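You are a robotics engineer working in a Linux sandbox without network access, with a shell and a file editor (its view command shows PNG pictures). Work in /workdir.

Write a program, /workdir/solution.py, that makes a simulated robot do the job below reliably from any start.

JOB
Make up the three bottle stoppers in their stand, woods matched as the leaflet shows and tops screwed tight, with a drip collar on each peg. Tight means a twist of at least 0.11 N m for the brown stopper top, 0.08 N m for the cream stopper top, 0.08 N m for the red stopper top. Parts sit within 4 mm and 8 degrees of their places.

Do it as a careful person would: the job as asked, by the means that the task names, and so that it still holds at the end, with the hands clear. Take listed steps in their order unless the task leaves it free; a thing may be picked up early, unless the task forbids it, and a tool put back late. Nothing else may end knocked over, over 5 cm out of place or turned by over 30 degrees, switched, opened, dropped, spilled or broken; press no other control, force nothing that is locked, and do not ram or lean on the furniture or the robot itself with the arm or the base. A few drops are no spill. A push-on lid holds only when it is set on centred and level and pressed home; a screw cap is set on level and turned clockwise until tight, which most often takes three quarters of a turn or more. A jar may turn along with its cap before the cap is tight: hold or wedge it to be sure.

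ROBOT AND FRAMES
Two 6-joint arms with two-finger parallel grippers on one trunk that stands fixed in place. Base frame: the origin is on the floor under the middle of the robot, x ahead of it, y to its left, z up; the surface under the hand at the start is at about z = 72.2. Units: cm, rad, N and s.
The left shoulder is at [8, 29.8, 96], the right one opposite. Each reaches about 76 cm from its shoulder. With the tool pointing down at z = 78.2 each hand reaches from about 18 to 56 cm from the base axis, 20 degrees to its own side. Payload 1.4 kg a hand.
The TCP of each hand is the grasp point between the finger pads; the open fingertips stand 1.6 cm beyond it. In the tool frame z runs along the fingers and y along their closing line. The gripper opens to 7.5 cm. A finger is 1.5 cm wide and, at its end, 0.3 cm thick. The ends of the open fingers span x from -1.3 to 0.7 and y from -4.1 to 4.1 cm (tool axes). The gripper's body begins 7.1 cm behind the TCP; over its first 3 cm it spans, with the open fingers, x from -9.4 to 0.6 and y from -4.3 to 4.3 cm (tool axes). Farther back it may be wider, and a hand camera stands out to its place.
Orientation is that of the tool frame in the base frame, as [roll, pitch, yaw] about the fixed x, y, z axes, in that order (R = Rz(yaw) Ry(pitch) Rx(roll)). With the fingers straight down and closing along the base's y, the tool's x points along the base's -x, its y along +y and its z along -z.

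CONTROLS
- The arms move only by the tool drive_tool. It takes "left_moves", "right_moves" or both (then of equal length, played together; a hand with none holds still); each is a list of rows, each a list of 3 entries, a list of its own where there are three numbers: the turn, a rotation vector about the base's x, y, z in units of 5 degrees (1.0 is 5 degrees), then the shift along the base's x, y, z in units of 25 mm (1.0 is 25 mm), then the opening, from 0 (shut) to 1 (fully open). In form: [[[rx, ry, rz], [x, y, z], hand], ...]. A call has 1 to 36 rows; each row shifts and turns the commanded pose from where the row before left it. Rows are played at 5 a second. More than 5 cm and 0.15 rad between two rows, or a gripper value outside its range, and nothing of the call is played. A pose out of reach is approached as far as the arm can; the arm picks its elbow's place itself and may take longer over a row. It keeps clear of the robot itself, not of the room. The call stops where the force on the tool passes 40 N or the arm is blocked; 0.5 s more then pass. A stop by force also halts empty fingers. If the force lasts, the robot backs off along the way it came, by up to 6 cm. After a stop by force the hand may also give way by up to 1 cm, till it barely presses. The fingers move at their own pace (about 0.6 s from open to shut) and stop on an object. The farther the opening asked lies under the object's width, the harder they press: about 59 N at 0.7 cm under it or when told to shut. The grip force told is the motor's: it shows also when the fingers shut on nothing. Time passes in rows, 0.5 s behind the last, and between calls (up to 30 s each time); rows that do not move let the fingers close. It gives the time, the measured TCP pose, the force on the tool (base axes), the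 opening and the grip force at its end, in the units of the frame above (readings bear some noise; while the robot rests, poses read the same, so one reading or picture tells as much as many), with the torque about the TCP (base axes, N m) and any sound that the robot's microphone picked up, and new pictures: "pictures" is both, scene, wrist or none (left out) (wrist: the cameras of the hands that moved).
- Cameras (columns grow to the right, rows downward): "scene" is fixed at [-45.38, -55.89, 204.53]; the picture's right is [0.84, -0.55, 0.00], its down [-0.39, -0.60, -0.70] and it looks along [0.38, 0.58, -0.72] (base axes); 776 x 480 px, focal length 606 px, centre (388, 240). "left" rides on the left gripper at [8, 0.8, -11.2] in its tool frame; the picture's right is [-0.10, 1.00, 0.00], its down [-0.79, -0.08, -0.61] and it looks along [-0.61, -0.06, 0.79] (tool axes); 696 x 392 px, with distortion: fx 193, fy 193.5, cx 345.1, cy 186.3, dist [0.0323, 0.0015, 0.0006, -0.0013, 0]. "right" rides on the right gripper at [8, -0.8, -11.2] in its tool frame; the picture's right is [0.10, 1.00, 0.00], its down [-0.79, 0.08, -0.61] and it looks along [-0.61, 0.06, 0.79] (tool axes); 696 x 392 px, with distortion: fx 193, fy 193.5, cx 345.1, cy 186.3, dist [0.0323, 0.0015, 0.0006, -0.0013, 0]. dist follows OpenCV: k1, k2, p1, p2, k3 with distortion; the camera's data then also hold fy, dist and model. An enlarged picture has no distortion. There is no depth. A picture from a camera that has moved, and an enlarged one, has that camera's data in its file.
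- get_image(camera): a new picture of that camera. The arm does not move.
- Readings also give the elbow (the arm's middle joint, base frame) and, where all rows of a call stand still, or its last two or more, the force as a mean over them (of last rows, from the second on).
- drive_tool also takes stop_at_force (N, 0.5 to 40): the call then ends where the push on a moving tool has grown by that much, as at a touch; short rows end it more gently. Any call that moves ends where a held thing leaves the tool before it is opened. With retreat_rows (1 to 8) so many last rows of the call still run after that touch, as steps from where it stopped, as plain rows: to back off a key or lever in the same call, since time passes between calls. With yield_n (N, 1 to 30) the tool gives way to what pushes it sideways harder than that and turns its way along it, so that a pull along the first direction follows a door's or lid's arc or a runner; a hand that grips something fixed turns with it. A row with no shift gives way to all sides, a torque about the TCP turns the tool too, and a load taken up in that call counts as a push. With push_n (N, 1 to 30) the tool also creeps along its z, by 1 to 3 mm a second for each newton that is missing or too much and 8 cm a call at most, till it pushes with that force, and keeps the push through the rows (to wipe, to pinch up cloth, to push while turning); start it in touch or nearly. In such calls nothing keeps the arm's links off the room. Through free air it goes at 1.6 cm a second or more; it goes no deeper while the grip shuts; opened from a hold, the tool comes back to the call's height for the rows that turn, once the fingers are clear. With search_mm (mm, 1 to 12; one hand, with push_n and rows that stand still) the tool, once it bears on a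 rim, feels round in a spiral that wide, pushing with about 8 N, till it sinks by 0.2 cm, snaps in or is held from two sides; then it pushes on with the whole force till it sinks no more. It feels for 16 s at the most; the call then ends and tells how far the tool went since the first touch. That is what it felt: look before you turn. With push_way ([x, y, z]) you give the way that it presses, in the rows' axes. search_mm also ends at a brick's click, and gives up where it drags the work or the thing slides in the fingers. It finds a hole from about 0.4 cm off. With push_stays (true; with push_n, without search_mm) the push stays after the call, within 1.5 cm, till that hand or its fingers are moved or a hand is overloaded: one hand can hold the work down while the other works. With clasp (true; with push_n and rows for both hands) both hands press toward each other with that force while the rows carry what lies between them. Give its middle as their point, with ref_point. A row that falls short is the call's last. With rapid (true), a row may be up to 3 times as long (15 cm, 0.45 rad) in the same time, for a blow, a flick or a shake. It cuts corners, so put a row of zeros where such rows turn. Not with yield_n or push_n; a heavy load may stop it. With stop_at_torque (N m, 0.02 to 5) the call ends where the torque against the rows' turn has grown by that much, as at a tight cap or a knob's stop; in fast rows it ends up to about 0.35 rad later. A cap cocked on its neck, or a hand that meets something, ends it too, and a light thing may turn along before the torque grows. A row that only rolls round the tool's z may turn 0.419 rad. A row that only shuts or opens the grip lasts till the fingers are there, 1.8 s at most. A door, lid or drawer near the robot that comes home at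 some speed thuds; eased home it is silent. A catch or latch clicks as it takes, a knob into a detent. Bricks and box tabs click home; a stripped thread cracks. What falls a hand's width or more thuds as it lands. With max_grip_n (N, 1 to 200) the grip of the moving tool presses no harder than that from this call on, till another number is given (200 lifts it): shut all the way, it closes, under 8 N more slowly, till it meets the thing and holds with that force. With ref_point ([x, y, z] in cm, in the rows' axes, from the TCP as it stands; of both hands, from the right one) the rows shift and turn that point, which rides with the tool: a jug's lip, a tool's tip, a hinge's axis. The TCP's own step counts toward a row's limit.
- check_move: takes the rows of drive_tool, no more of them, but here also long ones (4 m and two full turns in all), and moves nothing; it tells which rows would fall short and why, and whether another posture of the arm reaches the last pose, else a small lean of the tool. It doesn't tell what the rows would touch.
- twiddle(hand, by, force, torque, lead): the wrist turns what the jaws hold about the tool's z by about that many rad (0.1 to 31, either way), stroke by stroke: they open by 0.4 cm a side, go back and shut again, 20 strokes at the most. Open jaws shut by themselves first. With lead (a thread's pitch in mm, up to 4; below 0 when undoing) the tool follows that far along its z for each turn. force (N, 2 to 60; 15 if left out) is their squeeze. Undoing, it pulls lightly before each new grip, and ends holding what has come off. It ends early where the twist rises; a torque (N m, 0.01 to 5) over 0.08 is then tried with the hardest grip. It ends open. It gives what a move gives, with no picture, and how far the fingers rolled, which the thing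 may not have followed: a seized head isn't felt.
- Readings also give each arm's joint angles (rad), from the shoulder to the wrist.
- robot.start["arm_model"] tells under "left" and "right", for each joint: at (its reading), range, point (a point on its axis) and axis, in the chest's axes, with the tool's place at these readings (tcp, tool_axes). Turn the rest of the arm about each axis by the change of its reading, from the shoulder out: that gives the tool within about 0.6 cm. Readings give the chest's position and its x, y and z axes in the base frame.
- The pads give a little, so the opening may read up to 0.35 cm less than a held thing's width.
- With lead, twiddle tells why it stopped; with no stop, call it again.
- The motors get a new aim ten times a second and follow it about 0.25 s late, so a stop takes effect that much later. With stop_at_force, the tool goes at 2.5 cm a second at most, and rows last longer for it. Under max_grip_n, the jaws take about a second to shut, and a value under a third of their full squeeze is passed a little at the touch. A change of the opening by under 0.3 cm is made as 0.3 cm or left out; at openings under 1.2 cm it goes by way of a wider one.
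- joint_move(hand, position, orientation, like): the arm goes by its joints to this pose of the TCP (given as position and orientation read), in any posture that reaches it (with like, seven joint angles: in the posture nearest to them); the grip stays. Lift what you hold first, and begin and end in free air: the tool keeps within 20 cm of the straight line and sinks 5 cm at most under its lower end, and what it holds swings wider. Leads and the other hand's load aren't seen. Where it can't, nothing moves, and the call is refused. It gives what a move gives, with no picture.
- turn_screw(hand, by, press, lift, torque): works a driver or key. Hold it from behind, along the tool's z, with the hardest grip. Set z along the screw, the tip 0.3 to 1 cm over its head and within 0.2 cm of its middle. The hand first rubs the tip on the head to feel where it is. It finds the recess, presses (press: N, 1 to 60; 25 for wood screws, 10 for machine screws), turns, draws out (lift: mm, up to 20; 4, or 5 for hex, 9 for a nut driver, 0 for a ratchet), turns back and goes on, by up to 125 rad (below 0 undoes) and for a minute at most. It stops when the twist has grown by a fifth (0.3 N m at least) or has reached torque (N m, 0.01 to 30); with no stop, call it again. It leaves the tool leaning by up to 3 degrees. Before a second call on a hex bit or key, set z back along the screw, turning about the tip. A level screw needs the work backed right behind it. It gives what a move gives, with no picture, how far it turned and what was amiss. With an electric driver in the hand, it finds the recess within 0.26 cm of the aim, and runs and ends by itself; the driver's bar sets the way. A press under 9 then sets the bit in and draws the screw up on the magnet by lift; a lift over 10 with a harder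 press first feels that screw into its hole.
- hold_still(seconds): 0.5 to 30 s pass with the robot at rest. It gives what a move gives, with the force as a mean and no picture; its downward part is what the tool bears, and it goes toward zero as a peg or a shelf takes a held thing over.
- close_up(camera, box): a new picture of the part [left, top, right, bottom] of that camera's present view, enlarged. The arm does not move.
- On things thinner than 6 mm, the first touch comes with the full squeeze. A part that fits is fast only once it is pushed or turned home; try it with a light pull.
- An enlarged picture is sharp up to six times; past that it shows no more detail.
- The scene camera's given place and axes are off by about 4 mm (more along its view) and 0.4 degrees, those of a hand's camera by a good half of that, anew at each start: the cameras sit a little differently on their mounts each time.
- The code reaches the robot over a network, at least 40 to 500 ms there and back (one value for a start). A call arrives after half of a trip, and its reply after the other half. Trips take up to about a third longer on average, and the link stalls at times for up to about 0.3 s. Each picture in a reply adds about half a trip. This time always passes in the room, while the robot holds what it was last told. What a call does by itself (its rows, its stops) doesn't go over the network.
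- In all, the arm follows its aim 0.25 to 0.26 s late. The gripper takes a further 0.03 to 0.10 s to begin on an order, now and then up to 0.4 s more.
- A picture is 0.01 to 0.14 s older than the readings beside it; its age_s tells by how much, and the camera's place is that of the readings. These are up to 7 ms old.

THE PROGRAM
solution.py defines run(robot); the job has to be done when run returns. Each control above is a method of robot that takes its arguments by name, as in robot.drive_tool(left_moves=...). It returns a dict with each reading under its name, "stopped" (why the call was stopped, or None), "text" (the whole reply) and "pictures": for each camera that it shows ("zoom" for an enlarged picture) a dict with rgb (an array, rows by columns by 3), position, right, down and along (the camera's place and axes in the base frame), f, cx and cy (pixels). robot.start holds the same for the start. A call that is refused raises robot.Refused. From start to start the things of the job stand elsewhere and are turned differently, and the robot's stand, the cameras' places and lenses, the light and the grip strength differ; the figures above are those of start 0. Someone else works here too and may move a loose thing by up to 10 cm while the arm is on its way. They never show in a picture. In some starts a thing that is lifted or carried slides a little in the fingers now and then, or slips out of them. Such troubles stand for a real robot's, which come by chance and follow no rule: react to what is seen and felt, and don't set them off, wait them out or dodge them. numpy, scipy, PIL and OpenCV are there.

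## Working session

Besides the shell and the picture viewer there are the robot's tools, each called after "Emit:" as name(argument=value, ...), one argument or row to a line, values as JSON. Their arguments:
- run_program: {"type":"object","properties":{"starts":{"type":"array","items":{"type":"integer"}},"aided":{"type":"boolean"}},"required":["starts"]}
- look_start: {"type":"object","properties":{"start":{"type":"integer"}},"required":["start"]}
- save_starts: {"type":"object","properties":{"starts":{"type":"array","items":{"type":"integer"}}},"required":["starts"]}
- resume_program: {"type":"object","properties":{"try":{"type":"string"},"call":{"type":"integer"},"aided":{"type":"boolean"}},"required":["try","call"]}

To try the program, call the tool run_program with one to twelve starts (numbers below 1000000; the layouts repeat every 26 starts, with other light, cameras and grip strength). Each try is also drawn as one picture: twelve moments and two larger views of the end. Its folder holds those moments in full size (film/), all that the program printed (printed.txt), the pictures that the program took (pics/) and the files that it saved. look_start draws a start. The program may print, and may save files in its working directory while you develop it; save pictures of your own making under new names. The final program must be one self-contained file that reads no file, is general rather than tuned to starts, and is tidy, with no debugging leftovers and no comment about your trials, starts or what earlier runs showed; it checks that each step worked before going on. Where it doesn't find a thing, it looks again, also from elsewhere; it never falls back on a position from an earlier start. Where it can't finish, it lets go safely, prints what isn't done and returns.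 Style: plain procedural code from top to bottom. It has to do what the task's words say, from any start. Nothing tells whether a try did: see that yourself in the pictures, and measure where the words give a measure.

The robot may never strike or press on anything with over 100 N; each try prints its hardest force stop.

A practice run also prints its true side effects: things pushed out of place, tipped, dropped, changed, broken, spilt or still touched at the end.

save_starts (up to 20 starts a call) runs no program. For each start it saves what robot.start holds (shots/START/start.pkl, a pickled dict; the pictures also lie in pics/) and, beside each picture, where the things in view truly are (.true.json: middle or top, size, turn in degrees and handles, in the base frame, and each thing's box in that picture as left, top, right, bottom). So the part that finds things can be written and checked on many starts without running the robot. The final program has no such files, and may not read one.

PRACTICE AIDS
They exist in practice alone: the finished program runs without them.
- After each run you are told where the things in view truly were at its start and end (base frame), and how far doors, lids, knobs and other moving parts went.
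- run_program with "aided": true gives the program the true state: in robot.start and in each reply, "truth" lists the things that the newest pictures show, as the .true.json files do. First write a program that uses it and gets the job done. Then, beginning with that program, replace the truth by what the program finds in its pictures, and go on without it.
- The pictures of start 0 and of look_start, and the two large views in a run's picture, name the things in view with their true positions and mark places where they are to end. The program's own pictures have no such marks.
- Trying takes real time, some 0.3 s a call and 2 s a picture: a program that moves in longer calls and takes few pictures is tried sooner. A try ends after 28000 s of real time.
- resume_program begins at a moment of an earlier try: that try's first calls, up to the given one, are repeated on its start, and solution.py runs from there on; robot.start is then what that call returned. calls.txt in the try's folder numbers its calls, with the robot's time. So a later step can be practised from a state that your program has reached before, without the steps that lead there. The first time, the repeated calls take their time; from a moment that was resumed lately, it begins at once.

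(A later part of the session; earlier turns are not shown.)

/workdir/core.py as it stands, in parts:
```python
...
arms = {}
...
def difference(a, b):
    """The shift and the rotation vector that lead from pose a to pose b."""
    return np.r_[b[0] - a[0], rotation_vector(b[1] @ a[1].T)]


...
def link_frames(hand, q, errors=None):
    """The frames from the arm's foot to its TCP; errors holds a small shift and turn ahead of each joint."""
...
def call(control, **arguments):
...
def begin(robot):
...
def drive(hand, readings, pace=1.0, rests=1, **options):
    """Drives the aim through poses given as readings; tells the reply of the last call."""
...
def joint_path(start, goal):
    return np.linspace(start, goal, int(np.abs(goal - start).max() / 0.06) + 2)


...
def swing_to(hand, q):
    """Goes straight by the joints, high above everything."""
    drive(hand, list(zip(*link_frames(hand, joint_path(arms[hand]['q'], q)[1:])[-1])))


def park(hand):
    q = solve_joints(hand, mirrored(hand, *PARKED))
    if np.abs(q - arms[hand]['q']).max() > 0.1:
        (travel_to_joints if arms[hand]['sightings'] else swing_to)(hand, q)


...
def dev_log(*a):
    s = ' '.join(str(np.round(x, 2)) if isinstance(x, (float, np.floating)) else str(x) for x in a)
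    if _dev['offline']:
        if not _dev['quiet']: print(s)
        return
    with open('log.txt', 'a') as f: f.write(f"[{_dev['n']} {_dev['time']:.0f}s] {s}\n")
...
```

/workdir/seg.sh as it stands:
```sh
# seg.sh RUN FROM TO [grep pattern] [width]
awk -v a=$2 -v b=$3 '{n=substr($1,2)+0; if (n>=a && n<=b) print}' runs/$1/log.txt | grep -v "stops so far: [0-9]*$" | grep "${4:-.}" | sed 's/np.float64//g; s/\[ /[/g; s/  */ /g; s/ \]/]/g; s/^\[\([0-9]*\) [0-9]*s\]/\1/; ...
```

View /workdir/v/m.png

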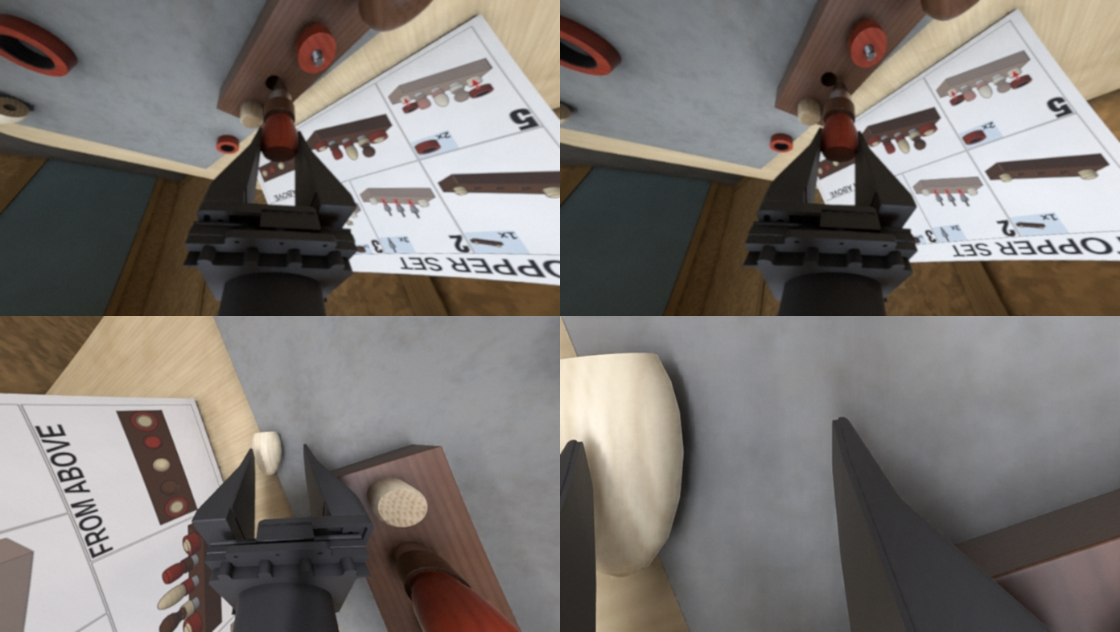

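```bash
cd /workdir && sh seg.sh 031_start0 600 775 'sight\|STAND\|MEET\|seen\|twist\|meeting\|route\|TROU' 130 | awk 'NR<=60' | cut -c1-120
```

```text
603 sight left False .27 109 .56 [-.09 .02 .05 .1 .03 .02] .89
622 sight left True .28 227 .72 [. -.01 .07 -.08 -.27 .19] 1.76
623 meeting [32. -2. 11. -9. 9.] .46 .5
624 route left 22.6
625 MEET left h71 l-88 c-86 .3
626 sight left True .29 139 .75 [.01 -.02 .03 .05 -.07 .23] .73
629 sight right False .39 0 .0 [. . . . . .] .0
630 seen .55 216 [-.11 -.21 -.36 -.02 . -.05] err [.11 -.18 -.57] tilt 89.9/90
632 sight right False .37 0 .0 [. . . . . .] .0
633 seen .54 430 [-.03 -.03 .03 . -. .] err [.08 -.21 -.53] tilt 89.9/90
637 sight left True .29 138 .74 [-.01 -.01 .03 .04 -.06 .14] .35
641 twist 0 .05 [.03 -.08] w 2.35 3.19 [.23 .09 .53]
647 twist 1 -.0 [.01 .02] w 2.38 3.19 [.24 .06 .5]
653 twist 2 .15 [.12 -.18] w 2.38 3.19 [.13 .07 .43]
659 twist 3 .08 [.07 -.08] w 2.38 3.19 [.2 .05 .46]
662 MEET TROUBLE the fingers did not close on the cone 2.95
666 sight left True .29 145 .78 [-.01 -.04 .03 .05 -.01 .07] .24
669 sight right False .38 0 .0 [. . . . . .] .0
670 seen .55 216 [.09 .02 -.49 -. . -.02] err [.23 -.31 -.54] tilt 9.0/90
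672 sight right False .37 0 .0 [. . . . . .] .0
673 seen .52 428 [-.07 .07 .04 . -. .] err [.15 -.25 -.4] tilt 89.9/90
677 sight left True .28 141 .75 [-.02 -.05 .03 .02 -.01 .04] .21
681 twist 0 .08 [.02 -.14] w 2.37 3.19 [.14 .06 .3]
687 twist 1 .34 [.26 -.41] w 2.35 3.19 [-.13 .06 .4]
690 MEET TROUBLE the fingers did not close on the cone 2.95
694 sight left True .28 143 .75 [-.01 -.03 .03 .02 .01 .11] .23
697 sight right False .38 0 .0 [. . . . . .] .0
698 seen .52 214 [-.03 .29 -.51 . . -.02] err [.06 -.09 -.47] tilt 89.3/89
700 sight right False .37 0 .0 [. . . . . .] .0
701 seen .49 428 [-.03 .02 .04 . . -.] err [.05 -.08 -.43] tilt 89.3/89
704 MEET TROUBLE the fingers did not close on the cone 3.08
707 TROUBLE the loose cream stopper could not be tightened
710 sight left True .28 144 .76 [-.03 -.04 .01 .03 .02 .08] .21
713 sight left True .27 136 .68 [-.06 -.06 .02 .07 -. -.03] .58
717 sight left True .27 129 .66 [-.1 -.04 -.04 .14 .04 -.05] 1.23
726 sight left True .27 138 .69 [-.07 -.02 .04 .1 -.12 .08] .86
729 sight left False .28 170 .58 [-.14 .06 .01 -.09 -.08 -.17] 2.12
734 TROUBLE the left arm was stopped: stopped in row 1 (left hand): the force on the tool passed its limit at 40 N (the 
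738 sight left True .28 185 .64 [-.02 .05 -. -.02 -.01 -.06] .28
741 STAND [7. -.21 .] -.21 .72 75 ['true [6.1 .] -9.0']
741 sight left False .28 66 .35 [-.02 .01 -.12 -.04 -.05 -.02] .99
744 STAND [5.34 -.03 -.] -.42 .6 114 ['true [6.1 .] -9.0']
744 sight left False .28 96 .38 [-.03 .03 .06 -.1 -.11 -.16] .94
747 sight left True .28 129 .8 [.07 .07 -.03 .05 -.02 .06] .79
754 sight left True .28 131 .82 [-. .1 -.09 .06 .06 .04] 1.25
757 sight left False .27 138 .57 [. .02 .07 -.04 -.07 -.02] .43
761 sight left False .27 135 .57 [.01 .01 .08 -.05 -.01 -.03] .5
770 STAND [6.12 -.08 -.] -.08 .61 78 ['true [6.1 .] -9.0']
770 sight left True .27 166 .68 [-.01 -.03 .03 -.08 -.1 -.09] .45
774 sight right True .29 48 1.0 [.01 -.05 .05 .15 .04 -.06] .58
```

```bash
cd /workdir && cat > exp15.py <<'EOF'
def run(robot):
    begin(robot)
    park('left')
    hand = 'right'; arm = arms[hand]
    for q4, q5, q6 in ((1.26, 1.88, 1.55), (0.3, 1.5, -0.1), (0.73, 1.12, 1.74)):
        def Q(e): return np.array([0.3, 1.0 - 0.5 * (e - 0.48), e, q4, q5, q6])
        swing_to(hand, Q(1.0))
        for e in (0.75, 0.62, 0.56, 0.52, 0.48, 0.45, 0.56, 0.75):
            try:
                r = drive(hand, list(zip(*link_frames(hand, joint_path(arm['q'], Q(e))[1:])[-1])))
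                a, q = arm['reading'], arm['q'].copy()
                r2 = call('hold_still', seconds=1.5)
                dev_log('E', e, 'q3', q[2], arm['q'][2], 'lag', difference(arm['aim'], a)[:3], 'drift', difference(a, arm['reading'])[:3], 'F', np.round(r['right_ft_force']), np.round(r2['right_ft_force']))
            except Trouble as t:
                dev_log('E', e, 'STOP', arm['q'][2], str(t)[40:110])
EOF
python build.py exp15.py
```

```text
DUPLICATE run
```

Emit:
run_program(
  starts=[16],
  aided=true,
)

```text
start 16: the program ran to its end; ended at 98 s after 51 calls; force stops 1, the hardest at 40 N; side effects: none; picture: runs/032_start16/film.png
truly, at the start (base frame, cm): steel stopper cone middle [46.9, 33.3, 77.3], turned 75.0 degrees; cream spacer ring middle [29.9, 30.8, 74.2], turned -173.0 degrees; steel stopper cone middle [52.5, 30.5, 77.3], turned -154.0 degrees; red spacer ring middle [52.2, 39.4, 74.2], turned 95.0 degrees; steel stopper cone middle [28.9, 42.9, 77.3], turned -56.0 degrees; brown spacer ring middle [31.7, 37.7, 74.2], turned -176.0 degrees; wide drip collar middle [32.5, -16.0, 74.4], turned -170.0 degrees; wide drip collar middle [56.1, -19.5, 74.4], turned -139.0 degrees; brown stopper top middle [30.8, -33.0, 75.1], turned 85.0 degrees; cream stopper top middle [29.7, -3.3, 75.1], turned 83.0 degrees; red stopper top middle [30.7, 8.9, 75.2], turned -32.0 degrees; stopper parts board middle [42.5, 4.0, 74.8], turned -90.0 degrees; walnut stopper stand middle [48.5, 4.0, 76.7], turned -90.0 degrees
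truly, at the end (base frame, cm): cream spacer ring middle [29.9, 30.8, 74.2], turned -173.0 degrees; steel stopper cone middle [52.5, 30.5, 77.3], turned -154.0 degrees; red spacer ring middle [52.2, 39.4, 74.2], turned 95.0 degrees; steel stopper cone middle [28.9, 42.9, 77.3], turned -56.0 degrees; brown spacer ring middle [31.7, 37.7, 74.2], turned -176.0 degrees; wide drip collar middle [32.5, -16.0, 74.4], turned -170.0 degrees; wide drip collar middle [56.1, -19.5, 74.4], turned -139.0 degrees; brown stopper top middle [30.8, -33.0, 75.1], turned 85.0 degrees; cream stopper top middle [29.7, -3.3, 75.1], turned 83.0 degrees; red stopper top middle [30.7, 8.9, 75.2], turned -32.0 degrees; stopper set leaflet middle [74.4, -2.2, 85.5], turned -93.0 degrees; walnut stopper stand middle [48.5, 4.0, 76.7], turned -90.0 degrees; stopper parts board middle [42.5, 4.0, 74.8], turned -90.0 degrees
```

```bash
cd /workdir && sh seg.sh 032_start16 0 999 ' E ' 150
```

```text
4 E .75 q3 .73 .73 lag [-.01 .11 -.51] drift [.14 .07 .24] F [-8. -3. -4.] [-6. -2. -3.]
6 E .62 q3 .59 .56 lag [.16 .11 .13] drift [.22 .12 .35] F [-8. -4. -4.] [-4. -. -.]
8 E .56 q3 .52 .5 lag [.25 .16 .49] drift [.02 .02 -.14] F [-8. -2. -2.] [-3. -1. -2.]
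10 E .52 q3 .47 .45 lag [.13 .21 .12] drift [.14 . .24] F [-9. -3. -2.] [-2. -1. -1.]
12 E .48 q3 .44 .44 lag [.08 .04 -.4] drift [.01 . -.01] F [1. . -.] [1. 1. .]
13 E .45 STOP .47 w 2 (right hand): the force on the tool passed its limit at 40 N (the 
15 E .56 q3 .51 .52 lag [.08 .02 -.02] drift [-.12 -.03 -.21] F [5. 2. 3.] [6. 2. 1.]
17 E .75 q3 .74 .75 lag [-.13 -.06 -.73] drift [.17 .02 .69] F [1. 4. 3.] [6. 2. 2.]
20 E .75 q3 .75 .75 lag [-.08 -.05 .06] drift [. . .04] F [-6. -2. -2.] [-4. -1. -1.]
22 E .62 q3 .64 .63 lag [-.18 -.1 -.22] drift [.03 .03 .38] F [-9. -2. -4.] [-7. -1. -3.]
24 E .56 q3 .56 .57 lag [-.11 -.08 .38] drift [-.03 .02 .04] F [-6. -2. -3.] [-3. -. -1.]
26 E .52 q3 .52 .5 lag [-.17 -.09 .69] drift [.05 . .61] F [-11. -3. -4.] [-9. -2. -2.]
28 E .48 q3 .48 .48 lag [-.03 -.07 .29] drift [. . -.02] F [1. 1. .] [1. 2. 1.]
30 E .45 q3 .46 .46 lag [-.2 -.1 .61] drift [.01 . -.04] F [-12. -4. -4.] [-13. -4. -4.]
32 E .56 q3 .56 .55 lag [-.05 -.13 -.86] drift [.03 .1 .54] F [11. 3. 3.] [6. 3. 1.]
34 E .75 q3 .71 .73 lag [.07 .01 .25] drift [-.06 -.02 -.5] F [6. 1. 2.] [7. 2. 2.]
37 E .75 q3 .75 .76 lag [.1 -.05 .44] drift [.04 -.11 -.18] F [-11. -3. -3.] [2. 1. .]
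39 E .62 q3 .63 .63 lag [.16 -.22 .18] drift [-.02 .09 .18] F [-11. -2. -4.] [-5. -1. -.]
41 E .56 q3 .58 .58 lag [.01 -.1 .52] drift [.01 . -.01] F [-2. -2. -2.] [-4. -1. -1.]
43 E .52 q3 .54 .54 lag [.03 -.14 .55] drift [. .01 .02] F [-6. -1. -2.] [-5. -2. -2.]
45 E .48 q3 .52 .52 lag [-.02 -.1 .39] drift [.01 .02 .08] F [-8. -3. -4.] [-8. -3. -2.]
47 E .45 q3 .47 .45 lag [-.03 -.13 1.13] drift [.13 .03 -.42] F [-8. -2. -3.] [-4. -1. -1.]
49 E .56 q3 .55 .56 lag [.25 .02 -.57] drift [-.05 -.11 -.43] F [4. 2. 2.] [9. 2. 3.]
51 E .75 q3 .76 .76 lag [.13 -.13 .41] drift [-.02 -.01 -.1] F [8. 4. 3.] [5. 2. 2.]
```

```bash
cd /workdir && ls && wc -l src/*.py && cat build.py
```

```text
ba.py
brief.py
build.py
cands.pkl
core.py
dev.py
e1.py
e2.py
ed.py
errm.py
errm2.py
errm3.py
exp1.py
exp10.py
exp11.py
exp12.py
exp13.py
exp14.py
exp15.py
exp2.py
exp3.py
exp4.py
exp5.py
exp6.py
exp7.py
exp8.py
exp9.py
ident.py
kin0.py
last.sh
lay.py
lays
lib0.py
mont.py
pics
pn.py
probeXY.pkl
runs
seg.sh
shots
solution.py
src
start0
t1.py
t10.py
t11.py
t12.py
t13.py
t14.py
t15.py
t16.py
t2.py
t3.py
t4.py
t5.py
t6.py
t7.py
t8.py
t9.py
track.pkl
track0.py
track2.pkl
truth0.py
v
vis0.py
   392 src/a_base.py
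   288 src/b_vision.py
   139 src/c_parts.py
   223 src/c_search.py
   155 src/d_motion.py
   203 src/e_looking.py
   167 src/f_planning.py
   254 src/g_handling.py
   174 src/h_screwing.py
   180 src/i_job.py
  2175 total
import sys, glob, re
final = '--final' in sys.argv
extra = [a for a in sys.argv[1:] if not a.startswith('--')]
text = '\n\n'.join(open(f).read().rstrip('\n') + '\n' for f in sorted(glob.glob('src/*.py')))
if final:
    text = ''.join(l for l in text.splitlines(True) if not l.rstrip().endswith('#dev'))
    text = re.sub(r'\n{4,}', '\n\n\n', text)
else:
    text += '\n\n' + open('dev.py').read()
open('core.py', 'w').write(text)
for f in extra:
    text += '\n\n' + open(f).read()
open('solution.py', 'w').write(text)
compile(text, 'solution.py', 'exec')
import ast, builtins, symtable, collections
names = collections.Counter(n.name for n in ast.parse(text).body if isinstance(n, ast.FunctionDef))
for n, c in names.items():
    if c > 1: print('DUPLICATE', n)
top = symtable.symtable(text, 's', 'exec')
known = {s.get_name() for s in top.get_symbols() if s.is_assigned() or s.is_imported() or s.is_namespace()} | set(dir(builtins))
used = set()
def walk(t):
    for s in t.get_symbols():
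        if s.is_global() and s.is_referenced():
            used.add(s.get_name())
            if s.get_name() not in known: print('UNDEFINED', s.get_name(), 'in', t.get_name())
        if t is not top and s.is_local() and s.get_name() in names and not t.get_name().startswith('dev'): print('shadows', s.get_name(), 'in', t.get_name())
    for c in t.get_children(): walk(c)
walk(top)
if final: print('unused', sorted(n for n in known - set(dir(builtins)) - used if n != 'run'))
```

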